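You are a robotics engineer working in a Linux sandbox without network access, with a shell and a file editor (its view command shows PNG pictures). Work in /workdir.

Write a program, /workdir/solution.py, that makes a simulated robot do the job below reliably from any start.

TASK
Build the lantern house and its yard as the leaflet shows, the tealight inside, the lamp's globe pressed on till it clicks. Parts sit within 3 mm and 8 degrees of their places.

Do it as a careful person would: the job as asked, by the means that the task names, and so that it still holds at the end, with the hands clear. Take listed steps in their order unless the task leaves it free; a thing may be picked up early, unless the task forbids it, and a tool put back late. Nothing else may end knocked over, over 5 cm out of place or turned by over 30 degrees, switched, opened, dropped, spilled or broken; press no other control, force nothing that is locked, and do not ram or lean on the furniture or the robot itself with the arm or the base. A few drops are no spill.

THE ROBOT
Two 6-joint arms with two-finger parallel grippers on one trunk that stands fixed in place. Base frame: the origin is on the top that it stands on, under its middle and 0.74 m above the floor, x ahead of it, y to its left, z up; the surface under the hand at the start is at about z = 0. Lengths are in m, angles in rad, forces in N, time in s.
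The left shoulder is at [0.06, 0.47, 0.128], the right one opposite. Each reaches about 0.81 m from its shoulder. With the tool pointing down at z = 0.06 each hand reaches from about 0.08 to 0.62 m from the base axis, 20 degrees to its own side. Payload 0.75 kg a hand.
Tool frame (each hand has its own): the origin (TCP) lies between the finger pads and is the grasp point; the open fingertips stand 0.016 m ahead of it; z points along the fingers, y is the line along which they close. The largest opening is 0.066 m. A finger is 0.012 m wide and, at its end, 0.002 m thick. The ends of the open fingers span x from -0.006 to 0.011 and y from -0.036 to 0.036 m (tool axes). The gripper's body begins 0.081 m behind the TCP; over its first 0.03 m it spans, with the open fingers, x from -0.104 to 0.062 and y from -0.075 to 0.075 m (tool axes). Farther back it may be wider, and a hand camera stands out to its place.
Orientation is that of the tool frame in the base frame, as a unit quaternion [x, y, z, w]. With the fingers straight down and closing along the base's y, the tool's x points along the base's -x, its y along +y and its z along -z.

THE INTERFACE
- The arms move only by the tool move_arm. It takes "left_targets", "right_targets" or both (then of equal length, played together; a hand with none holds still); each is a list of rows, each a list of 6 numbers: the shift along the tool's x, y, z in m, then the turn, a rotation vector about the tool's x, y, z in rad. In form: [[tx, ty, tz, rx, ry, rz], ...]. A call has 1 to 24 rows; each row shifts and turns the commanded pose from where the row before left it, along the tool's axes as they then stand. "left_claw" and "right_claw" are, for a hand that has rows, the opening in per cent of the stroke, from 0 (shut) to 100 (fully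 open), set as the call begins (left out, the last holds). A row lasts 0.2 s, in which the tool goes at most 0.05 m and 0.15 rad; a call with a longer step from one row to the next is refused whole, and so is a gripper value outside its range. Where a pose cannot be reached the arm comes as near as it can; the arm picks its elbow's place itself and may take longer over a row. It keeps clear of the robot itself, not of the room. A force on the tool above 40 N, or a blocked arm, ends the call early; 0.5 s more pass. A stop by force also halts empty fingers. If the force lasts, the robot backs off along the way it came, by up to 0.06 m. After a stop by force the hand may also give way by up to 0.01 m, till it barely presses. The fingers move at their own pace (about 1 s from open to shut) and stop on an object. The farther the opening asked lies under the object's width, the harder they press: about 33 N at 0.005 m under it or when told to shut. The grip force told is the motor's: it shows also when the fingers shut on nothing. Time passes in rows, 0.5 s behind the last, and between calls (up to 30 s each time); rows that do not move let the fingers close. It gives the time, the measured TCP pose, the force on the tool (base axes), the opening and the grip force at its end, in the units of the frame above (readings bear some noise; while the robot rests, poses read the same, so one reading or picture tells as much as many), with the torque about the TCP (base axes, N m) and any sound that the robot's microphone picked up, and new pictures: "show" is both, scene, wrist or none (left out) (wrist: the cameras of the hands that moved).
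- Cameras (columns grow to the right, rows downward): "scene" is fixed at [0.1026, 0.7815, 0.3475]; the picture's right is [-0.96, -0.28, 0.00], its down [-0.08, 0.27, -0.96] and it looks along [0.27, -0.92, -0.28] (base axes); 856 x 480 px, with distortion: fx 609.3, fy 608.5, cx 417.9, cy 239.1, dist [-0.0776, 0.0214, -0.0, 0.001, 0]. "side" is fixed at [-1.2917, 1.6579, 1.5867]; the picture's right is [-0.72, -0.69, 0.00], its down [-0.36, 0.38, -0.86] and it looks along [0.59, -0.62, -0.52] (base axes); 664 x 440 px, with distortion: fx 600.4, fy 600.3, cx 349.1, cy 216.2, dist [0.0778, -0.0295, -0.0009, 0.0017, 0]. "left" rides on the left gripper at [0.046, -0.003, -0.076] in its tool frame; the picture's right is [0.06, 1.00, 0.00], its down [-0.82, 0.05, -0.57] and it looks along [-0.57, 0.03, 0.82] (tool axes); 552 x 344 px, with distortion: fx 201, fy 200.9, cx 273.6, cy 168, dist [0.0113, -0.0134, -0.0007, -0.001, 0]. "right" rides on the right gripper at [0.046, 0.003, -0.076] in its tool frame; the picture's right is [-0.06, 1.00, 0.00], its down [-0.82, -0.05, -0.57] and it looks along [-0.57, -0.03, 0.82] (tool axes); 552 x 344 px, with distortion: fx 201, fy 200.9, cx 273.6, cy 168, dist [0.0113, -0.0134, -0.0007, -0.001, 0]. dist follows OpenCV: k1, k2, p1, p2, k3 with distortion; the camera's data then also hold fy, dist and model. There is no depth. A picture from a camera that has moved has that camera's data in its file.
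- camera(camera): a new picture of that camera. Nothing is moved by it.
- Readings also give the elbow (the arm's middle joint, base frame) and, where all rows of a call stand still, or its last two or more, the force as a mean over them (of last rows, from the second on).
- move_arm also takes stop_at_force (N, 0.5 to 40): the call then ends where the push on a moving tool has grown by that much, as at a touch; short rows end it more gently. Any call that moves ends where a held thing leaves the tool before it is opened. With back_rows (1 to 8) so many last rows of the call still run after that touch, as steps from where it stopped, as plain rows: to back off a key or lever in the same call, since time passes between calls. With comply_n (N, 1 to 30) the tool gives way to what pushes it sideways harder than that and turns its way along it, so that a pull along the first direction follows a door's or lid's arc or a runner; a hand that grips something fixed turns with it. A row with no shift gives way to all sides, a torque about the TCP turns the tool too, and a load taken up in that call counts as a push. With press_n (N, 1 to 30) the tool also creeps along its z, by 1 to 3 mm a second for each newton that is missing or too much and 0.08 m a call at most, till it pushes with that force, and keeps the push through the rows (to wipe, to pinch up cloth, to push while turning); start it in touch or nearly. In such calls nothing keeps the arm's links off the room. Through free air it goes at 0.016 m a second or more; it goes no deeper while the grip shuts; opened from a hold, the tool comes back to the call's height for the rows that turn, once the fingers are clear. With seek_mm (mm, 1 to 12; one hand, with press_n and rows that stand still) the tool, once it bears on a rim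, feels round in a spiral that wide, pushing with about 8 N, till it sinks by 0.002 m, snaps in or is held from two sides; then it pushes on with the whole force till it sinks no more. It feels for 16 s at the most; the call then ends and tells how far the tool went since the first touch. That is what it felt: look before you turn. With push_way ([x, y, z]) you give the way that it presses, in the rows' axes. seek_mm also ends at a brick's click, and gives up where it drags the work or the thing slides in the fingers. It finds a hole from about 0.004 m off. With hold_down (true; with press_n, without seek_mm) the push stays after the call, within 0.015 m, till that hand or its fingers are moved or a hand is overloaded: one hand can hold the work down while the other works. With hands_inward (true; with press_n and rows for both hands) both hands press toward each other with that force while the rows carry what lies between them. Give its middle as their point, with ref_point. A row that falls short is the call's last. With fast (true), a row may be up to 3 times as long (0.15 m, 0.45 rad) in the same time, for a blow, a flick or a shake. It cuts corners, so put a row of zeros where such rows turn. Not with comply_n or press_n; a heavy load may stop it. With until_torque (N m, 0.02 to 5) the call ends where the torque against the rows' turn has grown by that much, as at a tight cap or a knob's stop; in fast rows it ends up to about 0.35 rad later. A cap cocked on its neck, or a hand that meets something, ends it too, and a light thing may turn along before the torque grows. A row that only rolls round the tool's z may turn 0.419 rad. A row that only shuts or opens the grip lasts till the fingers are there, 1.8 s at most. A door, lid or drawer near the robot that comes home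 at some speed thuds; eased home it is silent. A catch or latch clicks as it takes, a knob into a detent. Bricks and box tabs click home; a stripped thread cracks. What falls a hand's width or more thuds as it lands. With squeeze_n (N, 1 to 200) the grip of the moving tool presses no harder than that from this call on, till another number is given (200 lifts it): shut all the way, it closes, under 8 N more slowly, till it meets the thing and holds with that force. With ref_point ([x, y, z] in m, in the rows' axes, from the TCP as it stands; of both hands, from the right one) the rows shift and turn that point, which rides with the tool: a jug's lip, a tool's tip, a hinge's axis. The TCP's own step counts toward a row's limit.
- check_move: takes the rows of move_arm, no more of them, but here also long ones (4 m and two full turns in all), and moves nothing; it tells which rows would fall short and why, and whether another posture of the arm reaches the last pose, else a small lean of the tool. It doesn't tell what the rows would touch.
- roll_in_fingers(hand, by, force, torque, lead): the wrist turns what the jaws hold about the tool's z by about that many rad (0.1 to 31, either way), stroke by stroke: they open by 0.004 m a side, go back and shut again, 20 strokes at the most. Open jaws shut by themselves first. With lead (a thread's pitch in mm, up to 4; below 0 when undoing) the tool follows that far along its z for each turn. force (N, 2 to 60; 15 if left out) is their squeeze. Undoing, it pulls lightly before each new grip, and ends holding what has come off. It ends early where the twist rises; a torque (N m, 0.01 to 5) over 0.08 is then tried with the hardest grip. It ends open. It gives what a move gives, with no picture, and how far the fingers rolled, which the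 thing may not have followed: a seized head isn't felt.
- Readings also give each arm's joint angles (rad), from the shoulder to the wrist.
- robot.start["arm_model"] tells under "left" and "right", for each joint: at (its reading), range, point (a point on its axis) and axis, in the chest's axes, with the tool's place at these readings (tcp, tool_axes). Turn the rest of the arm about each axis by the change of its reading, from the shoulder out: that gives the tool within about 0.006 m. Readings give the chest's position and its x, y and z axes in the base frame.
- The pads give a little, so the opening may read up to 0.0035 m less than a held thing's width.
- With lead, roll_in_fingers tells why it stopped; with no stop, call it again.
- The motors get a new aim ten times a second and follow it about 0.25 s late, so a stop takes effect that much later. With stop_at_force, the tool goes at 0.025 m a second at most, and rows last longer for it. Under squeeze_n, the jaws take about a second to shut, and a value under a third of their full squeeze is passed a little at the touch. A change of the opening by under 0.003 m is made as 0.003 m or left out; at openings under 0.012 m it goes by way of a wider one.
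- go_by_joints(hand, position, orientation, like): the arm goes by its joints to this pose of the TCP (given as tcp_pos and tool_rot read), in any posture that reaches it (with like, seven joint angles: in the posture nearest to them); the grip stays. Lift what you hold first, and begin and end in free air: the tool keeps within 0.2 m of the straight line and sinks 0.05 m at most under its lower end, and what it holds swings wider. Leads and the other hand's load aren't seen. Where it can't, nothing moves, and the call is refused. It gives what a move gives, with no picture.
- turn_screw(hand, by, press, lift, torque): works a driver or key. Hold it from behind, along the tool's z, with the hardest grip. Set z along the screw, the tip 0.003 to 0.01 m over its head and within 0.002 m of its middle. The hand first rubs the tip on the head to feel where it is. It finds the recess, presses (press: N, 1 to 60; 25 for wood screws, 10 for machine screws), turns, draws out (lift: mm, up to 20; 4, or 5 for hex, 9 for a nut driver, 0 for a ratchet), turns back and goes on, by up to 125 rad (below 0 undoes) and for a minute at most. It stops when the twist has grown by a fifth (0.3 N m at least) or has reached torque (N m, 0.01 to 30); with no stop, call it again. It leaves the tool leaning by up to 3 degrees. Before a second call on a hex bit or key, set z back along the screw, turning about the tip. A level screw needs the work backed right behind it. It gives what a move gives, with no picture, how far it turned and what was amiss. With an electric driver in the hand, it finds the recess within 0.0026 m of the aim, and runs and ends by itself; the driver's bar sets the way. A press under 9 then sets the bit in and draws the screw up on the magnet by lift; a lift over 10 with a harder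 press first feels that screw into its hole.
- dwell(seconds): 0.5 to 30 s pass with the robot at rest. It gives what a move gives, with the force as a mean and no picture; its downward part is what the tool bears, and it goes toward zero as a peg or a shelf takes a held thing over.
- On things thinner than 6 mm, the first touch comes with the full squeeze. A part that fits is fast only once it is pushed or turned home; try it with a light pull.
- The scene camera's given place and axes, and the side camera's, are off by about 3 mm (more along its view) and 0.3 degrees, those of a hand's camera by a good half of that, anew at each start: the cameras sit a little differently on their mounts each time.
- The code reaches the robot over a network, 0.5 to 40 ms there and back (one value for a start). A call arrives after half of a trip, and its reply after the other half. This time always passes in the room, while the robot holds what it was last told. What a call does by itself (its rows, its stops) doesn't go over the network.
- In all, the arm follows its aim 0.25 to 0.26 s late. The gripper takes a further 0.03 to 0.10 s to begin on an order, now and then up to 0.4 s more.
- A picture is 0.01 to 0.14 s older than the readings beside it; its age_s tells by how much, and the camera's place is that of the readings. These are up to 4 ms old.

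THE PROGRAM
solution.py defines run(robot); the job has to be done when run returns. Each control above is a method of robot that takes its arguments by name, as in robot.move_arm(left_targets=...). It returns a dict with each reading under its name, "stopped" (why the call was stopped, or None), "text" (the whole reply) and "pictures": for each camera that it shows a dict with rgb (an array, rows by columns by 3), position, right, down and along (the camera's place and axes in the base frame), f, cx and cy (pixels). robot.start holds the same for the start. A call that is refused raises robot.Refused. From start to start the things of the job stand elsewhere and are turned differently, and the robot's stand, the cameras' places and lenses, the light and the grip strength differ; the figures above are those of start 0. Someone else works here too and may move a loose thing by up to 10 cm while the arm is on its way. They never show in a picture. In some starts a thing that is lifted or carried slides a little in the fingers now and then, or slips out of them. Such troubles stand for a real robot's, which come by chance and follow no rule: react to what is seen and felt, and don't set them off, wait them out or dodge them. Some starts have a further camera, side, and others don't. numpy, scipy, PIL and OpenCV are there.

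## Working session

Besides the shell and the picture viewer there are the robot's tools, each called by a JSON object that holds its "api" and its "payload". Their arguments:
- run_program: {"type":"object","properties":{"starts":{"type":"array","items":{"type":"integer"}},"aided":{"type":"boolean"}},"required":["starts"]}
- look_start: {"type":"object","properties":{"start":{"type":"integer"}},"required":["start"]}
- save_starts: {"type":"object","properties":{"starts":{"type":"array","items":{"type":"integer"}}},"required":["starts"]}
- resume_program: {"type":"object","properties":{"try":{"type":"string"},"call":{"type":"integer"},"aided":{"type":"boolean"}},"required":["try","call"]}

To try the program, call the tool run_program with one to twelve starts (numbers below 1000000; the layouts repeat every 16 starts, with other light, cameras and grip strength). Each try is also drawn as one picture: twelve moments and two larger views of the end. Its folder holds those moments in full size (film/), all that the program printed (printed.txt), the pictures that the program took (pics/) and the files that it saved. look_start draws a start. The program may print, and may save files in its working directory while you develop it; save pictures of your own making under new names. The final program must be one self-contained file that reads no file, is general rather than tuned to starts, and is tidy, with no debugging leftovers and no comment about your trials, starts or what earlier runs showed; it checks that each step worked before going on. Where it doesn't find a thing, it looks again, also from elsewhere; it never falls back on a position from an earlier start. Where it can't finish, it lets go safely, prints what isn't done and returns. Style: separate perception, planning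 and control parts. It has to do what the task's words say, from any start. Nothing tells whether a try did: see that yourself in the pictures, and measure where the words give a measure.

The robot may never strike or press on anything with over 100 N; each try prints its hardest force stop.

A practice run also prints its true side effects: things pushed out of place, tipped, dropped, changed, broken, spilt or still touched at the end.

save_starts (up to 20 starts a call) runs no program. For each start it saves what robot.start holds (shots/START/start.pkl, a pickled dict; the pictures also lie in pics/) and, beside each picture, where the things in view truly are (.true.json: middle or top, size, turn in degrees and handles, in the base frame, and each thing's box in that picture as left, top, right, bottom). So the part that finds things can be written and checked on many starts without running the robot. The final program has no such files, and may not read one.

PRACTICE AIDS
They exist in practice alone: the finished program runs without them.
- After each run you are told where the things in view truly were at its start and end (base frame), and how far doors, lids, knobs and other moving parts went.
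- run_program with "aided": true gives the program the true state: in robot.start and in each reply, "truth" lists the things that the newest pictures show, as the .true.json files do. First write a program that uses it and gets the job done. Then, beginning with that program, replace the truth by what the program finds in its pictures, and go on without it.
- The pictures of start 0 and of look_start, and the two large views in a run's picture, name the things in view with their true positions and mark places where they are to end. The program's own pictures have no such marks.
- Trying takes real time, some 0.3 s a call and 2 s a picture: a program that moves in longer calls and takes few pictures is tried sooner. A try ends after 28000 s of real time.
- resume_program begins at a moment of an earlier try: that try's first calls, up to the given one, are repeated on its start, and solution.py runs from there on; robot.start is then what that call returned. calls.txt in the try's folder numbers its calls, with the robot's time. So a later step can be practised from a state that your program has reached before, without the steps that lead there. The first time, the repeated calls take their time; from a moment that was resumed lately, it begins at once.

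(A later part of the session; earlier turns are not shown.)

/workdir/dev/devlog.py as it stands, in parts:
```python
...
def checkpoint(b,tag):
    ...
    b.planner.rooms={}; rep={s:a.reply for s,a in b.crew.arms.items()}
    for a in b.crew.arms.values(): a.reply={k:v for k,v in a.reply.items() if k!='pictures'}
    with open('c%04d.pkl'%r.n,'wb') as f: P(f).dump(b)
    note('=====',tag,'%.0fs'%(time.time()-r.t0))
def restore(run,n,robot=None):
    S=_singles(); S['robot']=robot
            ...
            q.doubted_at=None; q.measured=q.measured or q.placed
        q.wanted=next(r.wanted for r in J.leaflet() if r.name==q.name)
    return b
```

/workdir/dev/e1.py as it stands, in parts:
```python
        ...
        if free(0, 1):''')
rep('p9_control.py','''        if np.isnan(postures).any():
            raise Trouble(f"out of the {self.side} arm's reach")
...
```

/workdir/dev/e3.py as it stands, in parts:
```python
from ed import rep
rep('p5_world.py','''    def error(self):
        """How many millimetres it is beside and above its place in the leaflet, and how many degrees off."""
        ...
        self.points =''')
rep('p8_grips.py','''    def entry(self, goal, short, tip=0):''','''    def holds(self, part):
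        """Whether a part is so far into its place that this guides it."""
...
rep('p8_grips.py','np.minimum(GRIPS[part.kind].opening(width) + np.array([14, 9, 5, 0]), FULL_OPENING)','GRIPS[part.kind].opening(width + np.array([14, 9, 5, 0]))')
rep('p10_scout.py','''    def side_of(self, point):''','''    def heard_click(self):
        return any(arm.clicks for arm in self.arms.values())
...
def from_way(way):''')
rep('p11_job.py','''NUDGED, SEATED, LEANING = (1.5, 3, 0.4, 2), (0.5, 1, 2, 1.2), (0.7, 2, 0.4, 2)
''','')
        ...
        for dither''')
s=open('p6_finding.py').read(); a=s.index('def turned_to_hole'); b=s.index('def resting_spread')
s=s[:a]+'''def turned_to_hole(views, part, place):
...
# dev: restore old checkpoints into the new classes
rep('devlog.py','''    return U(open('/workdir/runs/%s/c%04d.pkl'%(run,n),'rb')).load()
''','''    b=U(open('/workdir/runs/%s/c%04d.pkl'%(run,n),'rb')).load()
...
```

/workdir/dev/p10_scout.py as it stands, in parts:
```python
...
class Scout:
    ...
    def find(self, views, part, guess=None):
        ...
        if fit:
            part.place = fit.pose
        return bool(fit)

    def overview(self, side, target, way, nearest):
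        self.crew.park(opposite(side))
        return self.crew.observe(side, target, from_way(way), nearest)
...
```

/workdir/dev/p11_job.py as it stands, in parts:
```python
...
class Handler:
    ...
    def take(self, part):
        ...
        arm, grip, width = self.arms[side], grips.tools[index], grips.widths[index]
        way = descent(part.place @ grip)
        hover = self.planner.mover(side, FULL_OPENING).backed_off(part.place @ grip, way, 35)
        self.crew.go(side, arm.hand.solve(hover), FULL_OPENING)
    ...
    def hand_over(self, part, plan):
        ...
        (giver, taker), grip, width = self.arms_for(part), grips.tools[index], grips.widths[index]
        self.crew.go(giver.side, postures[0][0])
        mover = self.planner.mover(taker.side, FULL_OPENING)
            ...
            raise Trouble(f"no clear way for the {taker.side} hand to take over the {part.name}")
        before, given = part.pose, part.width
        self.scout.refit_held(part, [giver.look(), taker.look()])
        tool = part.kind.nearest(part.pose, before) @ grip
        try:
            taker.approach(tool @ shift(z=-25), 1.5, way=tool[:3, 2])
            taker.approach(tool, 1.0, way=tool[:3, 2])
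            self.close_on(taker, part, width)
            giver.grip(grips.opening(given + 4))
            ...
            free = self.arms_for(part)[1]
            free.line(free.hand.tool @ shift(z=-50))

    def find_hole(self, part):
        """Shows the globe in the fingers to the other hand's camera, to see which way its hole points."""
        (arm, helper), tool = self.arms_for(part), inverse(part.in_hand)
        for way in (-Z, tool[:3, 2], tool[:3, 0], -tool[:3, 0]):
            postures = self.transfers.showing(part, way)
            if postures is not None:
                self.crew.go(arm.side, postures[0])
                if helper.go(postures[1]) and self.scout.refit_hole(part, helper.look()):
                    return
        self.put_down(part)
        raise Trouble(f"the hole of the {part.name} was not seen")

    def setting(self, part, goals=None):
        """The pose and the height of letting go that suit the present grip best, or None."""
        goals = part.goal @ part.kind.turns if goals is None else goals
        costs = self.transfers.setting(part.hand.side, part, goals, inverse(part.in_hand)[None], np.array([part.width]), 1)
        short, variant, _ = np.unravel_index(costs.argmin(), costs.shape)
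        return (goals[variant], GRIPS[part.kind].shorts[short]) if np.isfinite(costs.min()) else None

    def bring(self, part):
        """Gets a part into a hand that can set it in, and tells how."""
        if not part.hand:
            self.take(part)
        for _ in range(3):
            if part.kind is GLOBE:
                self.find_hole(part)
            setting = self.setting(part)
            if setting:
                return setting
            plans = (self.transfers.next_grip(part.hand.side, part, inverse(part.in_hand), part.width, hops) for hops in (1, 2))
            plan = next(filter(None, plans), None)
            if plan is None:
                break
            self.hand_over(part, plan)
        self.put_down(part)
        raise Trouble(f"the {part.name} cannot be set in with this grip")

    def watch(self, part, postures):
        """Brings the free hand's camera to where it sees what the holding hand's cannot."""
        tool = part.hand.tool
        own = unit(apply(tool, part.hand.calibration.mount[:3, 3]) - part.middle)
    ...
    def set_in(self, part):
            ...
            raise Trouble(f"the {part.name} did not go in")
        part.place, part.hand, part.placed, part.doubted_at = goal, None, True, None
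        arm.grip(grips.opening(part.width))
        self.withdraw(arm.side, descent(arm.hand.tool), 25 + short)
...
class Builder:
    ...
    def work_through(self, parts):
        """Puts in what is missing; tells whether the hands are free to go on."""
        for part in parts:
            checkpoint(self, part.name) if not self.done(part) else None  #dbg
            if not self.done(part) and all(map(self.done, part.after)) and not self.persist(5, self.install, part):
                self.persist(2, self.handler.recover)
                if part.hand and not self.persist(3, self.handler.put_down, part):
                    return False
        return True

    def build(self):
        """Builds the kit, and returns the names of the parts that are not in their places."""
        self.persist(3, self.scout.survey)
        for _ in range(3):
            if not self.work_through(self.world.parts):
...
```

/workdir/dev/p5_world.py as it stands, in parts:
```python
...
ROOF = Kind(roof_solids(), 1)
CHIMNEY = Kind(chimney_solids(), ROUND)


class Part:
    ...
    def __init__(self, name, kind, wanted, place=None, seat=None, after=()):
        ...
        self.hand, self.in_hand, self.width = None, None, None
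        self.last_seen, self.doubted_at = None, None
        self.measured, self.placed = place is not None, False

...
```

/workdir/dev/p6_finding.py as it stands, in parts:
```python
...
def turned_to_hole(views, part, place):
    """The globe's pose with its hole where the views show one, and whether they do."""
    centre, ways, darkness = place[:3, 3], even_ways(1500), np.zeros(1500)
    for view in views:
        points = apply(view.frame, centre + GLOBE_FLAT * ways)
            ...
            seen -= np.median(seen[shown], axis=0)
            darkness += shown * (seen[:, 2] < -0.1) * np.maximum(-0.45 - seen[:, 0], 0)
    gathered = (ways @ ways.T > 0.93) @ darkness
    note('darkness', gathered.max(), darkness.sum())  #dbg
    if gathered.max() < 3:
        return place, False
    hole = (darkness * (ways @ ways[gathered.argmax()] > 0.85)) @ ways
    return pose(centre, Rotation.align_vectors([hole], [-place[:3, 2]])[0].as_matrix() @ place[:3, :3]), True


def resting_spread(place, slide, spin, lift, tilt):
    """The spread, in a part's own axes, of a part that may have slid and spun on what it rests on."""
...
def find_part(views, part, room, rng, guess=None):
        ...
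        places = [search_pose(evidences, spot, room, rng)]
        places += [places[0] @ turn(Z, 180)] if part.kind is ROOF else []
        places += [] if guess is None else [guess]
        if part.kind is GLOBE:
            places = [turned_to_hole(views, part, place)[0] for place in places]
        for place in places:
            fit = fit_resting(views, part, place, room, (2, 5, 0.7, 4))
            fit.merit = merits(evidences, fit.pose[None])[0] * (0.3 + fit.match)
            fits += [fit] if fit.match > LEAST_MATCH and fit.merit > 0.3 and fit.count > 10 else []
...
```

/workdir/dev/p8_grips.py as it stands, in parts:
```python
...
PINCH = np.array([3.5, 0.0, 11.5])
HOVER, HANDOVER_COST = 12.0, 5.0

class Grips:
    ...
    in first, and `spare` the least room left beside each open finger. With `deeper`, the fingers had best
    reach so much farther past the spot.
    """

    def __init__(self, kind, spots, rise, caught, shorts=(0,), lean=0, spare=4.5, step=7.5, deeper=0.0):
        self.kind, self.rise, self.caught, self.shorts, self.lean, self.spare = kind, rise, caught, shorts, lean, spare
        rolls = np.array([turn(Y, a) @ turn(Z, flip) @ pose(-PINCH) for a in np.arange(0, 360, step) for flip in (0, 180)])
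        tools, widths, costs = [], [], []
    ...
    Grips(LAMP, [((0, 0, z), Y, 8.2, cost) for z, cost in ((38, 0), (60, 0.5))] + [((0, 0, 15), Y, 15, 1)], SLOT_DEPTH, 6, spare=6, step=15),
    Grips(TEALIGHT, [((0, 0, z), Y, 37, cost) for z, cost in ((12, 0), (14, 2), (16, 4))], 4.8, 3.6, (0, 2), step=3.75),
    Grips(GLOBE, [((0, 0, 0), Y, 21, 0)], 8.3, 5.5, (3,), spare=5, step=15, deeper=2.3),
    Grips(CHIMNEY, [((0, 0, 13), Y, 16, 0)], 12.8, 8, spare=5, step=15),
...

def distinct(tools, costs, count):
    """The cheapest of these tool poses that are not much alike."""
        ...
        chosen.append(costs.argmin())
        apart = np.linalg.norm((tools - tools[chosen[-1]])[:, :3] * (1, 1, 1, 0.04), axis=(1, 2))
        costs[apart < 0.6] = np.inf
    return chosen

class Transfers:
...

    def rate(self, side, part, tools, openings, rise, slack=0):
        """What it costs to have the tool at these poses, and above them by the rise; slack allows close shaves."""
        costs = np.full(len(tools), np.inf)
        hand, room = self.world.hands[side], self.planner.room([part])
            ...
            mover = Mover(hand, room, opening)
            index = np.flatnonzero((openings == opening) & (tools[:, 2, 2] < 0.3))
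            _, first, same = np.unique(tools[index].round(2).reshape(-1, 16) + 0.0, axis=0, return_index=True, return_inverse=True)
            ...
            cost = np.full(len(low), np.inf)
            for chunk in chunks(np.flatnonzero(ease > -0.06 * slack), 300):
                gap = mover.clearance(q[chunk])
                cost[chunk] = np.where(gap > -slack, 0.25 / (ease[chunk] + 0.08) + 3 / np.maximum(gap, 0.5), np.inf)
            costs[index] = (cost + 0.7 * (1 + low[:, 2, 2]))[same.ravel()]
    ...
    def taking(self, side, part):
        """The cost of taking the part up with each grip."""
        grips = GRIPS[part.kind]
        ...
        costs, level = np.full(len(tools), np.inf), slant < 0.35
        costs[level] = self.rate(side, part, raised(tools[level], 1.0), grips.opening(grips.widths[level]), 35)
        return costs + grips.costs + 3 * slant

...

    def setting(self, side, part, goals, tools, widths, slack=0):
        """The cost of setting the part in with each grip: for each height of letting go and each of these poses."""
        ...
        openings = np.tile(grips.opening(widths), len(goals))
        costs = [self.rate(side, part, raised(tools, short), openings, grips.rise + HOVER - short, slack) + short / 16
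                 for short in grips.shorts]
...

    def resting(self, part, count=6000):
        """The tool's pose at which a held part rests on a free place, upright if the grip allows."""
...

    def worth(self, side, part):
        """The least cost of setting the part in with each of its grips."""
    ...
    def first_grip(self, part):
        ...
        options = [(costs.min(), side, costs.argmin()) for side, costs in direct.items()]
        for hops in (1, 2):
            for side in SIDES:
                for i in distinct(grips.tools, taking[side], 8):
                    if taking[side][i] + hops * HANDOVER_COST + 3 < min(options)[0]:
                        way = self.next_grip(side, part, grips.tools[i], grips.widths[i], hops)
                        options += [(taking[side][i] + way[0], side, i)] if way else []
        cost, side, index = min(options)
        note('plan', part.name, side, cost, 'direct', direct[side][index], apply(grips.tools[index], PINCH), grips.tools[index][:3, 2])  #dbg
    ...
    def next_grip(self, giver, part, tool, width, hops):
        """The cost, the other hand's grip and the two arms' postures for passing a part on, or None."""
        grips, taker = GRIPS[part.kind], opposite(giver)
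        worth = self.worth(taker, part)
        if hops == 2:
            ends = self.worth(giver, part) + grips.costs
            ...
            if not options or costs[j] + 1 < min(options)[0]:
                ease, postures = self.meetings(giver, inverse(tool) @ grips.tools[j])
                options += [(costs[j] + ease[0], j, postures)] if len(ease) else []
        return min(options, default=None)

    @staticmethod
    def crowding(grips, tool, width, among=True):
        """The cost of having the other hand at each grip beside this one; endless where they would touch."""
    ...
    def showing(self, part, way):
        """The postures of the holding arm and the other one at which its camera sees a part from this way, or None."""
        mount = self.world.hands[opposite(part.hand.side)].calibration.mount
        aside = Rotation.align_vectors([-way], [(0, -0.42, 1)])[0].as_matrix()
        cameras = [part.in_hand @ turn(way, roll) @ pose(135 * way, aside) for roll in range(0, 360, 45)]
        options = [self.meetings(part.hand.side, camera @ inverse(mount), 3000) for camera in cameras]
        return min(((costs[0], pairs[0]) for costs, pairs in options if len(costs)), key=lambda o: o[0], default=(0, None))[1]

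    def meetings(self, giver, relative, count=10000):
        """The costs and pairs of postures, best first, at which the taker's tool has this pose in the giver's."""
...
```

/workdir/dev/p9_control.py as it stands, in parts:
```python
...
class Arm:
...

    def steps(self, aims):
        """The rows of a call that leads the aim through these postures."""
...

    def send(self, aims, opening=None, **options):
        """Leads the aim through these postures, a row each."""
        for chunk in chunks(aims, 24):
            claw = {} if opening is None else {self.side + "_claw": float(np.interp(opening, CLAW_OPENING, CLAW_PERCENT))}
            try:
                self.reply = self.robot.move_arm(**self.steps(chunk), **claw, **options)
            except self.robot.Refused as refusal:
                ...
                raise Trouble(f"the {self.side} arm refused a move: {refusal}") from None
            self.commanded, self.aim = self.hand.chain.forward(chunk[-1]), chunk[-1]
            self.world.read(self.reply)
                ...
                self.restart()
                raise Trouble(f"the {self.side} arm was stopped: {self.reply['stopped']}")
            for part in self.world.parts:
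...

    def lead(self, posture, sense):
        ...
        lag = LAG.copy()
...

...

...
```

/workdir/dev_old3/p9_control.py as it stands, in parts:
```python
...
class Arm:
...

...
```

```bash
cd /workdir/dev; grep home ../runs/030_start75/notes.txt; python3 - <<'E'
from ed import rep
import re
f='p9_control.py'
s=open(f).read()
a=s.index('    def steps(self, aims):'); z=s.index('    def send(self')
s=s[:a]+s[z:]
open(f,'w').write(s)
rep(f,'''        for chunk in chunks(aims, 24):
''','''        for chunk in chunks(aims, 24):
            targets = [self.commanded, *self.hand.chain.forward(np.array(chunk))]
            rows = [(to_vector(inverse(a) @ b) / (1000, 1000, 1000, 1, 1, 1)).tolist() for a, b in zip(targets, targets[1:])]
''')
rep(f,'self.robot.move_arm(**self.steps(chunk), **claw, **options)','self.robot.move_arm(**{self.side + "_targets": rows}, **claw, **options)')
rep(f,'self.hand.chain.forward(chunk[-1]), chunk[-1]','targets[-1], chunk[-1]')
rep(f,'''    def lead(self, posture, sense):
        """By how much the aim has to lead the joints, which last turned backward (0) or forward (1)."""
        lag = LAG.copy()
        lag[0, 1] = 0.006 - 0.0038 * self.hand.chain.loads(posture)[1]
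        return lag[0] + sense * (lag[1] - lag[0])
''','''    def lead(self):
        """By how much the aim has to lead the joints."""
        lag = LAG.copy()
        lag[0, 1] = 0.006 - 0.0038 * self.hand.chain.loads(self.meant)[1]
        return lag[0] + self.sense * (lag[1] - lag[0])
''')
rep(f,'''            lead = self.lead(goal, self.sense)
            corners += [start + 0.1 * (goal - start) + lead, goal + lead]
''','''            corners += [start + 0.1 * (goal - start) + self.lead(), goal + self.lead()]
''')
rep(f,'''        aim = self.meant + self.lead(self.meant, self.sense) + np.sum(torques * axes, 1) / STIFFNESS
        self.send(self.rows([self.aim, aim], 8))
''','''        self.send(self.rows([self.aim, self.meant + self.lead() + np.sum(torques * axes, 1) / STIFFNESS], 8))
''')
rep(f,'''raise Trouble(f"the {self.side} arm was stopped: {self.reply['stopped']}")''','''raise Trouble(f"the {self.side} arm was stopped: {self.reply['stopped'] or 'out of reach'}")''')

f='p5_world.py'
rep(f,'''        self.last_seen, self.doubted_at = None, None
''','''        self.last_seen, self.doubted_at, self.tried = None, None, []
''')

f='p8_grips.py'
rep(f,'HOVER, HANDOVER_COST = 12.0, 5.0','HOVER, HANDOVER_COST, REGRASP_COST = 12.0, 5.0, 25.0')
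rep(f,'''    reach so much farther past the spot.
''','''    reach so much farther past the spot. `tilts` are the degrees by which it may go in askew, if need be.
''')
rep(f,'''spare=4.5, step=7.5, deeper=0.0):
        self.kind, self.rise, self.caught, self.shorts, self.lean, self.spare = kind, rise, caught, shorts, lean, spare
''','''spare=4.5, step=7.5, deeper=0.0, tilts=()):
        self.kind, self.rise, self.caught, self.shorts, self.lean, self.spare = kind, rise, caught, shorts, lean, spare
        self.leeways = [EYE[None]] + [np.array([turn(Z, way) @ turn(X, tilt) @ turn(Z, spin - way)
                                                for way in range(0, 360, 45) for spin in (0, -5, 5)]) for tilt in tilts]
''')
rep(f,'''4.8, 3.6, (0, 2), step=3.75),''','''4.8, 3.6, (0, 2),
          step=3.75, tilts=(2, 4, 7)),''')
rep(f,'''def distinct(tools, costs, count):''','''def unlikeness(tools, tool):
    return np.linalg.norm((tools - tool)[:, :3] * (1, 1, 1, 0.04), axis=(1, 2))


def distinct(tools, costs, count):''')
rep(f,'''        apart = np.linalg.norm((tools - tools[chosen[-1]])[:, :3] * (1, 1, 1, 0.04), axis=(1, 2))
        costs[apart < 0.6] = np.inf
''','''        costs[unlikeness(tools, tools[chosen[-1]]) < 0.6] = np.inf
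''')
rep(f,'''            index = np.flatnonzero((openings == opening) & (tools[:, 2, 2] < 0.3))''','''            index = np.flatnonzero((openings == opening) & (tools[:, 2, 2] < -0.25))''')
rep(f,'''            for chunk in chunks(np.flatnonzero(ease > -0.06 * slack), 300):
                gap = mover.clearance(q[chunk])
                cost[chunk] = np.where(gap > -slack,''','''            for chunk in chunks(np.flatnonzero(ease > least_ease), 300):
                gap = mover.clearance(q[chunk])
                cost[chunk] = np.where(gap >= least_gap,''')
rep(f,'''    def rate(self, side, part, tools, openings, rise, slack=0):
        """What it costs to have the tool at these poses, and above them by the rise; slack allows close shaves."""
''','''    def rate(self, side, part, tools, openings, rise, least_ease=0.0, least_gap=1.0):
        """What it costs to have the tool at these poses, and above them by the rise."""
''')
rep(f,'''        """The cost of taking the part up with each grip."""''','''        """The cost of taking the part up with each grip; those tried before at this place cost more."""''')
rep(f,'''grips.opening(grips.widths[level]), 35)
''','''grips.opening(grips.widths[level]), 35, -0.05, 0)
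        for tried in part.tried:
            costs += 3 * np.exp(-(unlikeness(tools, tried) / 0.4) ** 2)
''')
rep(f,'''    def setting(self, side, part, goals, tools, widths, slack=0):''','''    def setting(self, side, part, goals, tools, widths, *limits):''')
rep(f,'''grips.rise + HOVER - short, slack) + short / 16''','''grips.rise + HOVER - short, *limits) + short / 16''')
s=open(f).read()
a=s.index('    def resting(self'); z=s.index('    def worth(self')
s=s[:a]+'''    def resting(self, part, count=8000):
        """The tool's pose at which a held part rests on a free place that both arms reach, as upright as can be."""
        rng, kind, room = self.planner.rng, part.kind, self.planner.room()
        sides = np.r_[np.repeat(UPRIGHTS[:1], 6, 0), UPRIGHTS] if not kind.flat else UPRIGHTS
        poses = np.tile(EYE, (count, 1, 1))
        poses[:, :3, :3] = about(2, rng.uniform(0, 2 * np.pi, count)) @ sides[rng.integers(len(sides), size=count)]
        if kind is GLOBE:
            poses[:, :3, :3] = Rotation.from_quat(rng.normal(size=(count, 4))).as_matrix()
        poses[:, :2, 3] = rng.uniform((-205, -180), (-120, 180), (count, 2))
        poses[:, 2, 3] = MAT_TOP - placed_points(poses, kind.rim)[..., 2].min(1)
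        foot = placed_points(poses, kind.rim) * (1, 1, 0)
        poses = poses[(room.heights_at(foot).min(1) > MAT_TOP - 1) & (room.clearance(foot + (MAT_TOP + 19) * Z) >= 18)]
        tools, middles = poses @ inverse(part.in_hand), placed_points(poses, kind.middle[None])[:, 0]
        costs = self.rate(part.hand.side, part, tools, np.full(len(tools), GRIPS[kind].opening(part.width + 4)), 30)
        costs += middles[:, 2] / 10 + (middles[:, 1] - self.world.trunk[1, 3]) ** 2 / 100 ** 2
        costs -= 4 * poses[:, 2, 2] * (not kind.flat)
        if not np.isfinite(costs).any():
            raise Trouble(f"no place to put the {part.name} down")
        return tools[costs.argmin()]

'''+s[z:]
open(f,'w').write(s)
rep(f,'''        for hops in (1, 2):
            for side in SIDES:
                for i in distinct(grips.tools, taking[side], 8):
                    if taking[side][i] + hops * HANDOVER_COST + 3 < min(options)[0]:
                        way = self.next_grip(side, part, grips.tools[i], grips.widths[i], hops)
                        options += [(taking[side][i] + way[0], side, i)] if way else []
''','''        if not part.kind.flat:
            regrasping = {side: taking[side] + REGRASP_COST + 4 * grips.tools[:, 2, 2] for side in SIDES}
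            options += [(costs.min(), side, costs.argmin()) for side, costs in regrasping.items()]
        for hops, side in product((1, 2), SIDES):
            for i in distinct(grips.tools, taking[side], 8):
                if taking[side][i] + hops * HANDOVER_COST + 3 < min(options)[0]:
                    way = self.next_grip(side, part, grips.tools[i], grips.widths[i], hops)
                    options += [(taking[side][i] + way[0], side, i)] if way else []
''')
rep(f,'''        grips, taker = GRIPS[part.kind], opposite(giver)
        worth = self.worth(taker, part)
''','''        if part.kind is GLOBE:
            return None
        grips, taker = GRIPS[part.kind], opposite(giver)
        worth, holder = self.worth(taker, part), self.holder(giver, part, tool, width)
''')
rep(f,'''                ease, postures = self.meetings(giver, inverse(tool) @ grips.tools[j])
''','''                ease, postures = self.meetings(holder, self.standoff(holder, inverse(tool) @ grips.tools[j]))
''')
rep(f,'''    @staticmethod
    def crowding(''','''    def holder(self, side, part, tool, width):
        return Mover(self.world.hands[side], self.planner.room([part]), width, (part.kind, inverse(tool)))

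    @staticmethod
    def standoff(holder, relative):
        """The other hand's way to a pose in the holder's frame, from where it is clear of that hand and its load."""
        path, balls = np.array([relative @ shift(z=-back) for back in range(0, 160, 10)]), hand_balls(FULL_OPENING)
        gaps = gap_between(with_radius(placed_points(path, balls[:, :3]), balls[:, 3]), holder.balls)
        return path[[max(5, np.minimum(gaps, 20).argmax()), 0]]

    @staticmethod
    def crowding(''')
rep(f,'''        options = [self.meetings(part.hand.side, camera @ inverse(mount), 3000) for camera in cameras]
''','''        holder = self.holder(part.hand.side, part, inverse(part.in_hand), part.width)
        options = [self.meetings(holder, [camera @ inverse(mount)], 3000) for camera in cameras]
''')
s=open(f).read()
a=s.index('    def meetings(self')
s=s[:a]+'''    def meetings(self, holder, path, count=10000):
        """Where the other hand can go along a path given in the holder's frame.

        Gives the costs and, best first, the pairs of the holder's posture and the other's at the path's start.
        """
        rng, other = self.planner.rng, Mover(self.world.hands[opposite(holder.hand.side)], holder.room, FULL_OPENING)
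        tools = np.tile(EYE, (count, 1, 1))
        tools[:, :3, :3] = Rotation.from_quat(rng.normal(size=(count, 4))).as_matrix()
        tools[:, :3, 3] = rng.uniform((-220, -130, 100), (-110, 130, 240), (count, 3))
        own = np.array([holder.hand.solve(tools @ shift(z=-back)) for back in (0, 60)])
        others = np.array([other.hand.solve(tools @ relative) for relative in path])
        ease = np.minimum(holder.ease(own).min(0), other.ease(others).min(0))
        ease[np.maximum(np.ptp(own, axis=0), np.ptp(others, axis=0)).max(1) > 0.9] = 0
        cost = 0.3 / (np.abs(ease) + 0.08) + tools[:, 2, 3] / 200
        best = np.flatnonzero(ease > 0.05)
        best = best[np.argsort(cost[best])[:120]]
        for q, other_q in ((own[0], others[0]), (own[0], others[-1]), (own[1], others[-1])):
            if len(best):
                (_, hand, links), (_, other_hand, other_links) = holder.bodies(q[best]), other.bodies(other_q[best])
                gap = np.minimum(gap_between(links, np.concatenate([other_hand, other_links], 1)), gap_between(hand, other_links))
                best = best[(gap > 25) & (np.minimum(holder.clearance(q[best]), other.clearance(other_q[best])) >= 26)]
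        return cost[best], np.stack([own[0, best], others[0, best]], 1)
'''
open(f,'w').write(s)

f='p11_job.py'
rep(f,'''        way = descent(part.place @ grip)
''','''        part.tried.append(part.place @ grip)
        way = descent(part.place @ grip)
''')
s=open(f).read()
a=s.index('        self.crew.go(giver.side, postures[0][0])'); z=s.index('        before, given = part.pose')
s=s[:a]+'''        for own, other in postures[:4]:
            self.crew.go(giver.side, own)
            if taker.go(other, FULL_OPENING):
                break
        else:
            raise Trouble(f"no clear way for the {taker.side} hand to take over the {part.name}")
'''+s[z:]
open(f,'w').write(s)
rep(f,'''        tool = part.kind.nearest(part.pose, before) @ grip
        try:
            taker.approach(tool @ shift(z=-25), 1.5, way=tool[:3, 2])
            taker.approach(tool, 1.0, way=tool[:3, 2])
''','''        taker.line(part.kind.nearest(part.pose, before) @ grip @ shift(z=-45), opening=grips.opening(width + 8))
        self.scout.refit_held(part, [giver.look(), taker.look()])
        tool = part.kind.nearest(part.pose, before) @ grip
        try:
            taker.approach(tool @ shift(z=-25), 1.5, way=tool[:3, 2])
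            taker.approach(tool, 1.0, way=tool[:3, 2])
''')
rep(f,'free.line(free.hand.tool @ shift(z=-50))','free.line(free.hand.tool @ shift(z=-60))')
s=open(f).read()
a=s.index('    def find_hole(self'); z=s.index('    def watch(self')
s=s[:a]+'''    def find_hole(self, part):
        """Shows the globe in the fingers to the other hand's camera, to see which way its hole points.

        A hole that shows from no side is taken to lie under a finger.
        """
        (arm, helper), in_hand = self.arms_for(part), part.in_hand
        for way in (-in_hand[:3, 2], Z, unit(Z + 3 * X), unit(Z - 3 * X)):
            postures = self.transfers.showing(part, way)
            if postures is not None:
                self.crew.go(arm.side, postures[0])
                if helper.go(postures[1]) and self.scout.refit_hole(part, helper.look()):
                    return
        part.in_hand = pose(in_hand[:3, 3]) @ UPRIGHT

    def setting(self, part, goals=None):
        """The pose and the height of letting go that suit the present grip best, or None."""
        goals, grips = part.goal @ part.kind.turns if goals is None else goals, GRIPS[part.kind]
        for limits, leeway in product(((0, 1), (-0.06, 0)), grips.leeways):
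            trials = (goals[:, None] @ leeway).reshape(-1, 4, 4)
            costs = self.transfers.setting(part.hand.side, part, trials, inverse(part.in_hand)[None], np.array([part.width]), *limits)
            short, variant, _ = np.unravel_index(costs.argmin(), costs.shape)
            if np.isfinite(costs.min()):
                return trials[variant], grips.shorts[short]
        return None

    def bring(self, part):
        """Gets a part into a hand that can set it in, passing it on or putting it down as needed, and tells how."""
        for _ in range(5):
            if not part.hand:
                self.scout.locate(part)
                self.take(part)
            if part.kind is GLOBE and self.setting(part):
                self.find_hole(part)
            setting = self.setting(part)
            if setting:
                return setting
            plans = (self.transfers.next_grip(part.hand.side, part, inverse(part.in_hand), part.width, hops) for hops in (1, 2))
            plan = next(filter(None, plans), None)
            if plan:
                self.hand_over(part, plan)
            else:
                self.put_down(part)
        raise Trouble(f"no grip was found with which the {part.name} can be set in")

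'''+s[z:]
open(f,'w').write(s)
rep(f,'''        part.place, part.hand, part.placed, part.doubted_at = goal, None, True, None
''','''        part.place, part.hand, part.placed, part.doubted_at = part.kind.nearest(part.goal, goal), None, True, None
''')
rep(f,'''        for side in SIDES:
            if self.planner.mover(side, alone=True).clearance(self.arms[side].hand.q[None])[0] < 12:
                self.withdraw(side)
''','''        tight = [side for side in SIDES if self.planner.mover(side, alone=True).clearance(self.arms[side].hand.q[None])[0] < 12]
        for side in tight:
            if opposite(side) not in tight:
                self.crew.parked(opposite(side))
            self.withdraw(side)
        self.crew.home()
''')
rep(f,'''        self.persist(3, self.scout.survey)
''','''        self.persist(3, self.crew.home)
        self.persist(3, self.scout.survey)
''')
f='p8_grips.py'
rep(f,'''        """The postures of the holding arm and the other one at which its camera sees a part from this way, or None."""
''','''        """The two arms' postures at which the free one sees a held part from a way in the holder's frame, or None."""
''')
rep(f,'''        cameras = [part.in_hand @ turn(way, roll)''','''        cameras = [pose(apply(part.in_hand, part.kind.middle)) @ turn(way, roll)''')
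E
python3 -c "import p11_job"
```

```text
[4] home left [0.0, 0.0, 0.0, -0.0, -0.0, 0.0]
[6] home right [-0.0, -0.0, 0.0, -0.0, -0.0, -0.0]
```

```bash
cd /workdir/dev; python3 - <<'E'
from ed import rep
f='p11_job.py'
rep(f,'''        for limits, leeway in product(((0, 1), (-0.06, 0)), grips.leeways):
''','''        for leeway in grips.leeways:
''')
rep(f,'''np.array([part.width]), *limits)''','''np.array([part.width]), -0.06, 0)''')
f='p6_finding.py'
rep(f,'''    """The globe's pose with its hole where the views show one, and whether they do."""
    centre, ways, darkness = place[:3, 3], even_ways(1500), np.zeros(1500)
''','''    """The globe's pose with its hole where the views show one, or else out of their sight, and whether they show it."""
    centre, ways, darkness, facing = place[:3, 3], even_ways(1500), np.zeros(1500), np.zeros(1500)
''')
rep(f,'''            darkness += shown * (seen[:, 2] < -0.1) * np.maximum(-0.45 - seen[:, 0], 0)
''','''            darkness += shown * (seen[:, 2] < -0.1) * np.maximum(-0.45 - seen[:, 0], 0)
            facing = np.maximum(facing, shown * (ways @ unit(view.eye - centre)))
''')
rep(f,'''    if gathered.max() < 3:
        return place, False
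    hole = (darkness * (ways @ ways[gathered.argmax()] > 0.85)) @ ways
    return pose(centre, Rotation.align_vectors([hole], [-place[:3, 2]])[0].as_matrix() @ place[:3, :3]), True
''','''    hole, seen = -place[:3, 2], gathered.max() >= 3
    if seen:
        hole = (darkness * (ways @ ways[gathered.argmax()] > 0.85)) @ ways
    elif facing[(ways @ hole).argmax()] > 0.5:
        hole = -facing @ ways
    return pose(centre, Rotation.align_vectors([hole], [-place[:3, 2]])[0].as_matrix() @ place[:3, :3]), seen
''')
rep(f,'''            places = [turned_to_hole(views, part, place)[0] for place in places]
''','''            believed = (EYE if guess is None else guess)[:3, :3]
            places = [turned_to_hole(views, part, pose(place[:3, 3], believed))[0] for place in places]
''')
E
cat vw.py | head -40; cat > t26.py <<'E'
# peg evidence over saved views
from t11 import *
import glob,sys,p6_finding
p5_world.note=lambda *a:None
PEG=Shape([roof_solids()[-1]],0.7)
def peg_edges(view,place):
    sc=view.scene(roof=(ROOF.shape,place)); sc.pop('chimney',None)
    body=Shape.__new__(Shape)
    sc['roof']=(BODY,view.frame@place); sc['peg']=(PEG,view.frame@place)
    f=Fit([(view.picture,sc,view.frame@place@shift(34,0,60))],['peg'],spread_of(0.7,0.1),gap=1.0).refine((2,2))
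    return f.count,f.expected
BODY=Shape(roof_solids()[:-1])
def peg_colour(view,place):
    pts=np.array([(34,0,z) for z in np.linspace(55,65,8)]+[(34+1.5*np.cos(a),1.5*np.sin(a),z) for a in (0,1.57,3.14,4.71) for z in (57,60,63)])
    seen=apply(view.frame@place,pts); ok=view.picture.holds(seen); flat=seen[:,:2]/seen[:,2:]
    sc=view.scene(roof=(ROOF.shape,place)); sc.pop('chimney',None)
    ok&=cast(sc,flat)[1]==MATERIAL['peg']
    if ok.sum()<6: return None
    sc['roof']=(BODY,view.frame@place); bg=cast(sc,flat)[1][ok]
    t=tones(view.picture.sample(view.picture.rgb,flat[ok]))
    return np.median(t,axis=0).round(2),list(COLOURS)[np.bincount(bg).argmax()]
print(tones(PALETTE[MATERIAL['peg']]),tones(PALETTE[MATERIAL['snow']]),tones(PALETTE[MATERIAL['table']]),tones(PALETTE[MATERIAL['mat']]))
for run in sys.argv[1:]:
    L=open('../runs/%s/notes.txt'%run).read().split('\n'); on=False; ids=[]
    for l in L:
        if '===== roof' in l: on=True
        elif '=====' in l and 'trouble' not in l: on=False
        if on and ' view ' in l: ids.append(int(l.split()[2]))
    for i in ids[:2]+ids[2:5]+ids[-2:]:
        v=mk(run,i); 
        place=v.others['roof'][1]; part=Part('roof',ROOF,place,place); place=fit_part([v],part,place,spread_of(2,2)).pose
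        print(run,i,'d%.0f'%np.linalg.norm(v.eye-place[:3,3]),peg_edges(v,place),peg_edges(v,place@turn(Z,180)),peg_colour(v,place),peg_colour(v,place@turn(Z,180)))
E
python3 t26.py 026_start75 026_start64 026_start67 026_start68 026_start70 026_start72 026_start74 026_start78 2>&1 | sed 's/array//g; s/, dtype=float32//g; s/026_start//' | cut -c1-150
```

```text
from p9_control import *
from devlog import *
from viz import *
def wv(run,i):
    pic,frame,poses,hands,tag=pickle.load(open(f'/workdir/runs/{run}/w{i:03d}.pkl','rb')); pic.rgb=pic.rgb.astype(np.float32); pic.light=255*(pic.rgb/255)**GAMMA; return pic,frame,poses,hands,tag
KINDS={p.name:p.kind for p in leaflet()}
def full_scene(frame,poses,hands):
    sc={n:(s,frame) for n,s in FIXTURES.items()}
    sc.update({n:(KINDS[n].shape,frame@p) for n,p in poses.items() if p is not None})
    for k,(t,o) in hands.items(): sc.update(finger_scene(k,frame@t,o))
    return sc
[ 4.6   0.21 -0.4 ] [ 5.35 -0.01 -0.01] [ 4.95  0.15 -0.32] [ 4.62 -0.12 -0.02]
75 121 d218 (50, 50) (9, 50) (([ 4.56,  0.33, -0.43]), 'snow') (([ 5.34,  0.06, -0.03]), 'snow')
75 122 d213 (36, 40) (0, 48) (([ 4.47,  0.27, -0.33]), 'mat') (([ 5.01,  0.06, -0.05]), 'mat')
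75 123 d169 (0, 49) (46, 46) (([ 5.13,  0.1 , -0.06]), 'snow') (([ 4.51,  0.3 , -0.4 ]), 'snow')
75 124 d137 (4, 57) (39, 57) (([ 5.13,  0.13, -0.1 ]), 'snow') (([ 4.87,  0.27, -0.4 ]), 'snow')
75 125 d257 (0, 0) (0, 0) None None
75 128 d163 (0, 50) (46, 50) (([ 5.13,  0.13, -0.1 ]), 'snow') (([ 4.9 ,  0.28, -0.42]), 'snow')
75 129 d270 (0, 0) (20, 20) None (([ 4.56,  0.24, -0.32]), 'unknown')
64 134 d217 (28, 44) (0, 50) (([ 5.09,  0.27, -0.38]), 'snow') (([ 5.51,  0.06, -0.05]), 'snow')
64 135 d205 (35, 40) (13, 60) (([ 4.87,  0.32, -0.42]), 'table') (([ 5.28,  0.24, -0.29]), 'table')
64 136 d178 (0, 38) (39, 40) (([ 5.22,  0.12, -0.1 ]), 'snow') (([ 4.97,  0.25, -0.36]), 'snow')
Traceback (most recent call last):
  File "/workdir/dev/t26.py", line 31, in <module>
    place=v.others['roof'][1]; part=Part('roof',ROOF,place,place); place=fit_part([v],part,place,spread_of(2,2)).pose
          ~~~~~~~~^^^^^^^^
KeyError: 'roof'
```

```bash
cd /workdir/dev; ../nt.sh 026_start64 0 9999 'miss|fit |lower|darkness' | sed -n '/===== roof/,/===== chimney/p' | head -40; sed -i "s/v=mk(run,i); /v=mk(run,i)\n        if 'roof' not in v.others: continue/" t26.py; sed -i "s/for i in ids\[:2\]+ids\[2:5\]+ids\[-2:\]/for i in ids[:5]+ids[-2:]/" t26.py;  python3 t26.py  026_start64 026_start67 026_start68 026_start70 026_start72 026_start74 026_start78 2>&1 | sed 's/array//g; s/, dtype=float32//g; s/026_start//' | cut -c1-150
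```

```text
[547] ===== roof 1568s
[549] view 134 right m 0.76 n 74 [0.0, 0.0, 0.0, 0.0, 0.0, 0.0]
[551] view 135 right m 0.00 n 0 [0.0, 0.0, 0.0, 0.0, 0.0, 0.0]
[551] find roof ((3.31), 0.72, 328, ([-292.99, -116.38, 33.19]), ([ 0., -0., 1.]))
[551] plan roof right 1.31 direct 1.31 [ 0. 0. 45.7] [-0.5 0. -0.87]
[554] view 136 right m 0.96 n 92 [0.0, 0.0, 0.0, 0.0, 0.0, 0.0]
[558] closed roof 13.10 13
[560] stopped in row 7 (right hand): the held thing left the tool; the commanded pose is now the measured one
[560] TROUBLE the right arm was stopped: stopped in row 7 (right hand): the held thing left the tool; the commanded pose is now the measured one 
[560] ===== trouble 1595s
[562] view 137 right m 0.74 n 48 [-0.03, 0.03, 21.0, 0.0, 0.0, 0.01]
[562] find roof ((3.48), 0.79, 146, ([-267.63, -53.9 , 35.53]), ([-0.11, 0. , 0.99]))
[564] view 138 right m 0.92 n 170 [-0.15, -0.04, 69.0, 0.0, 0.0, -0.05]
[566] view 139 right m 0.81 n 199 [-0.0, -0.2, 22.0, 0.0, 0.0, 0.02]
[566] find roof ((2.68), 0.80, 318, ([-263.09, -55.68, 38.49]), ([-0.12, 0. , 0.99]))
[566] plan roof right 1.70 direct 1.70 [ 0. 0. 45.7] [-0.38 0. -0.92]
[568] view 140 right m 0.96 n 323 [-0.15, -0.15, 139.0, 0.0, 0.0, -0.06]
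[573] closed roof 13.10 13
[577] view 141 right m 0.94 n 130 [-0.06, -0.05, 46.0, 0.0, 0.0, -0.07]
[579] view 142 left m 0.87 n 303 [-0.15, 0.1, 111.0, 0.0, 0.0, -0.02]
[584] view 143 right m 0.95 n 145 [-0.06, -0.1, 69.0, 0.0, 0.0, -0.11]
[585] view 144 left m 0.88 n 304 [-0.12, 0.07, 106.0, 0.0, 0.0, -0.01]
[585] set roof 0 [-0.55, -0.59, -0.03, -0.28, 0.4, -0.21]
[588] view 145 right m 0.94 n 159 [-0.05, -0.05, 48.0, 0.0, 0.0, -0.07]
[589] view 146 left m 0.89 n 312 [-0.12, 0.05, 112.0, 0.0, 0.0, -0.0]
[589] RESULT roof [0.76 0.05 0.23]
[589] ===== chimney 1657s
[ 4.6   0.21 -0.4 ] [ 5.35 -0.01 -0.01] [ 4.95  0.15 -0.32] [ 4.62 -0.12 -0.02]
64 134 d217 (28, 44) (0, 50) (([ 5.09,  0.27, -0.38]), 'snow') (([ 5.51,  0.06, -0.05]), 'snow')
64 135 d205 (35, 40) (13, 60) (([ 4.87,  0.32, -0.42]), 'table') (([ 5.28,  0.24, -0.29]), 'table')
64 136 d178 (0, 38) (39, 40) (([ 5.22,  0.12, -0.1 ]), 'snow') (([ 4.97,  0.25, -0.36]), 'snow')
64 138 d215 (40, 49) (0, 0) (([ 4.95,  0.27, -0.39]), 'snow') None
64 145 d157 (52, 56) (8, 52) (([ 4.66,  0.33, -0.44]), 'snow') (([ 5.29,  0.13, -0.12]), 'snow')
64 146 d244 (0, 0) (5, 43) None (([ 4.92,  0.08, -0.1 ]), 'snow')
67 130 d215 (40, 42) (5, 52) (([ 4.28,  0.26, -0.35]), 'snow') (([5.41, 0.04, 0.  ]), 'snow')
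67 131 d210 (13, 13) (2, 45) None (([ 5.21,  0.13, -0.14]), 'table')
67 132 d177 (32, 33) (0, 41) (([ 5.06,  0.23, -0.32]), 'snow') (([ 5.13,  0.07, -0.03]), 'snow')
67 133 d144 (35, 36) (0, 52) (([ 4.89,  0.29, -0.4 ]), 'snow') (([4.9 , 0.04, 0.  ]), 'snow')
67 134 d223 (46, 53) (0, 0) (([ 4.62,  0.29, -0.35]), 'unknown') None
67 137 d174 (26, 33) (0, 42) (([ 4.87,  0.28, -0.39]), 'snow') (([5.28, 0.03, 0.01]), 'snow')
67 138 d231 (40, 47) (1, 20) (([ 4.63,  0.28, -0.35]), 'unknown') (([ 5.38,  0.06, -0.01]), 'snow')
68 128 d218 (44, 45) (1, 54) (([ 4.72,  0.22, -0.36]), 'snow') (([ 5.25, -0.02,  0.04]), 'snow')
68 129 d199 (34, 46) (16, 58) (([ 4.98,  0.19, -0.32]), 'table') (([ 4.78,  0.03, -0.  ]), 'table')
68 130 d154 (56, 58) (8, 53) (([ 4.76,  0.27, -0.38]), 'snow') (([ 5.4 ,  0.03, -0.  ]), 'snow')
68 131 d128 (36, 58) (10, 56) (([ 4.63,  0.3 , -0.39]), 'snow') (([ 5.32,  0.1 , -0.1 ]), 'snow')
68 132 d231 (0, 0) (13, 50) None (([ 5.22,  0.04, -0.03]), 'unknown')
68 135 d154 (53, 54) (5, 53) (([ 4.67,  0.29, -0.41]), 'snow') (([ 5.47,  0.04, -0.02]), 'snow')
68 136 d231 (1, 1) (14, 51) None (([ 5.36,  0.04, -0.03]), 'unknown')
70 149 d211 (31, 50) (9, 49) (([ 4.71,  0.3 , -0.38]), 'snow') (([5.43, 0.05, 0.  ]), 'snow')
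70 150 d206 (59, 61) (1, 26) (([ 4.48,  0.31, -0.37]), 'mat') (([ 5.3 ,  0.07, -0.03]), 'snow')
70 151 d153 (54, 57) (2, 54) (([ 4.47,  0.29, -0.37]), 'snow') (([ 5.38,  0.05, -0.02]), 'snow')
70 152 d131 (50, 59) (10, 56) (([ 4.49,  0.31, -0.38]), 'snow') (([ 5.29,  0.12, -0.1 ]), 'snow')
70 153 d217 (0, 0) (18, 55) None (([ 5.35,  0.07, -0.07]), 'unknown')
70 156 d160 (56, 57) (6, 52) (([ 4.61,  0.32, -0.39]), 'snow') (([ 5.38,  0.08, -0.06]), 'snow')
70 157 d223 (39, 43) (11, 54) (([ 4.55,  0.23, -0.33]), 'unknown') (([ 5.32,  0.07, -0.07]), 'unknown')
72 175 d224 (45, 45) (8, 47) (([ 4.86,  0.24, -0.39]), 'snow') (([ 5.33,  0.06, -0.05]), 'snow')
72 176 d244 (39, 41) (10, 49) (([ 4.49,  0.31, -0.47]), 'snow') (([ 5.23,  0.09, -0.09]), 'snow')
72 177 d188 (40, 40) (0, 32) (([ 4.66,  0.25, -0.36]), 'snow') (([ 5.06,  0.08, -0.07]), 'snow')
72 178 d146 (56, 56) (0, 37) (([ 4.82,  0.27, -0.42]), 'snow') (([ 4.7 ,  0.13, -0.16]), 'snow')
72 179 d246 (41, 50) (0, 0) (([ 4.72,  0.31, -0.46]), 'unknown') None
72 198 d179 (46, 46) (0, 34) (([ 4.76,  0.29, -0.45]), 'snow') (([ 5.04,  0.09, -0.08]), 'snow')
72 199 d268 (34, 38) (3, 9) (([ 4.54,  0.3 , -0.46]), 'snow') (([ 5.09,  0.12, -0.16]), 'snow')
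74 132 d218 (50, 55) (2, 51) (([ 4.87,  0.28, -0.39]), 'snow') (([ 5.33,  0.05, -0.  ]), 'snow')
74 133 d213 (11, 11) (2, 49) (([ 4.47,  0.21, -0.22]), 'snow') (([ 5.16,  0.16, -0.15]), 'table')
74 134 d266 (23, 23) (0, 26) (([ 5.25,  0.19, -0.22]), 'snow') (([5.56, 0.  , 0.  ]), 'snow')
74 135 d143 (30, 45) (0, 56) (([ 4.74,  0.26, -0.35]), 'snow') (([ 5.49,  0.07, -0.08]), 'snow')
74 136 d236 (0, 0) (28, 48) None (([ 4.99,  0.09, -0.05]), 'unknown')
74 139 d171 (35, 36) (0, 42) (([ 5.03,  0.25, -0.35]), 'snow') (([5.56, 0.  , 0.  ]), 'snow')
74 140 d240 (25, 28) (14, 49) (([ 4.65,  0.25, -0.31]), 'unknown') (([ 5.1 ,  0.08, -0.04]), 'unknown')
78 138 d207 (36, 53) (3, 39) (([ 4.73,  0.3 , -0.41]), 'snow') (([5.53, 0.04, 0.01]), 'snow')
78 139 d219 (44, 52) (0, 0) (([ 4.91,  0.25, -0.36]), 'mat') None
78 140 d214 (32, 33) (0, 32) (([ 4.95,  0.17, -0.27]), 'snow') (([ 5.29, -0.01,  0.01]), 'snow')
78 141 d141 (53, 54) (0, 42) (([ 4.52,  0.19, -0.3 ]), 'snow') (([ 5.45,  0.01, -0.02]), 'snow')
78 142 d231 (0, 0) (17, 48) None (([ 5.15,  0.08, -0.05]), 'unknown')
78 145 d171 (36, 43) (0, 35) (([ 4.9 ,  0.18, -0.33]), 'snow') (([ 5.46, -0.01, -0.  ]), 'snow')
78 146 d237 (0, 0) (23, 48) None (([ 5.23,  0.07, -0.04]), 'unknown')
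```

```bash
cd /workdir/dev; python3 - <<'E'
from ed import rep
f='p6_finding.py'
rep(f,'''def resting_spread(place''','''def peg_lead(views, part, place):
    """By how many edge points the views show the roof's peg better where this pose has it than at the other end."""
    supports = []
    for end in (place, place @ turn(Z, 180)):
        apart = {part.name: (BARE_ROOF, end), "peg": (PEG, end)}
        seen = [(view.picture, view.scene(**apart), view.frame @ end) for view in views]
        fit = Fit(seen, ["peg"], spread_of(0.7, 0.1), gap=1.0).refine((2, 2))
        supports.append(fit.count - 0.5 * fit.expected)
    note('peg', supports)  #dbg
    return supports[0] - supports[1]


def resting_spread(place''')
rep(f,'''        places += [places[0] @ turn(Z, 180)] if part.kind is ROOF else []
''','')
rep(f,'''            fit.merit = merits''','''            if part.kind is ROOF and peg_lead(views, part, fit.pose) < 0:
                fit.pose = fit.pose @ turn(Z, 180)
            fit.merit = merits''')
f='p5_world.py'
rep(f,'''CHIMNEY = Kind(chimney_solids(), ROUND)
''','''CHIMNEY = Kind(chimney_solids(), ROUND)
BARE_ROOF, PEG = Shape(roof_solids()[:-1]), Shape(roof_solids()[-1:], 0.7)
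''')
f='p10_scout.py'
rep(f,'''            part.place = fit.pose
        return fit.expected < 20''','''            part.place = fit.pose
            if part.kind is ROOF and peg_lead(views, part, part.place) < -12:
                part.lose(part.place @ turn(Z, 180))
                raise Trouble("the roof's peg is at the other end")
        return fit.expected < 20''')
f='devlog.py'
rep(f,'''        q.wanted=next''','''        if not hasattr(q,'tried'): q.tried=[]
        q.wanted=next''')
rep(f,'''    return b
''','''    for a in b.crew.arms.values():
        if not hasattr(a,'sag'): a.sag=None; a.astray=True
    return b
''')
E
cat > t27.py <<'E'
from t11 import *
import p6_finding; p5_world.note=lambda *a:None; p6_finding.note=print
for run,n,ids in (('026_start75',None,(121,122)),('026_start64',547,(134,135))):
    import glob
    if n is None: n=[int(l[1:l.index(']')]) for l in open('../runs/%s/notes.txt'%run) if '===== roof' in l][0]
    b=restore(run,n); p=b.world.part('roof'); vs=[mk(run,i) for i in ids]; g=p.place
    for guess in (g,g@turn(Z,180)):
        f=find_part(vs,p,b.planner.room([p]),b.planner.rng,guess); print(run,f.match,f.merit,f.pose[:3,0]@g[:3,0])
E
python3 t27.py
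```

```text
peg [-40.0, 41.0]
peg [41.0, -40.0]
026_start75 0.9723404255319149 2.056100343069728 0.9999996872911664
peg [-40.0, 41.0]
peg [-40.0, 41.0]
026_start75 0.8814655172413793 1.909858277645463 0.9999997803620871
peg [-40.5, 18.5]
peg [18.5, -41.5]
026_start64 0.785876993166287 3.137612835940144 0.9999838315741983
peg [18.5, -41.5]
peg [-41.5, 18.5]
026_start64 0.785876993166287 3.137591313066807 0.9999838718569687
```

```bash
cd /workdir/dev; python3 - <<'E'
from ed import rep
f='p11_job.py'
rep(f,'''        for part in parts:
            checkpoint(self, part.name) if not self.done(part) else None  #dbg
            if not self.done(part) and all(map(self.done, part.after)) and not self.persist(5, self.install, part):
                self.persist(2, self.handler.recover)
                if part.hand and not self.persist(3, self.handler.put_down, part):
                    return False
''','''        for part in parts:
            checkpoint(self, part.name) if not self.done(part) else None  #dbg
            for tries in (7,) if part.kind.flat else (3, 4):
                if not self.done(part) and all(map(self.done, part.after)) and not self.persist(tries, self.install, part):
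                    self.persist(2, self.handler.recover)
                    if part.hand and not self.persist(3, self.handler.put_down, part):
                        return False
''')
E
cat > x_part.py <<'E'
import sys; sys.path.insert(0,'/workdir/dev')
from p11_job import *
def run(robot):
    b=Builder(Logged(robot)); b.persist(3,b.crew.home); b.persist(3,b.scout.survey)
    P=[b.world.parts[i] for i in (0,14,15)]; b.work_through(P); print([b.done(p) for p in P])
E
cp x_part.py ../solution.py; python3 -c "import p11_job"
```

```text
(no output)
```

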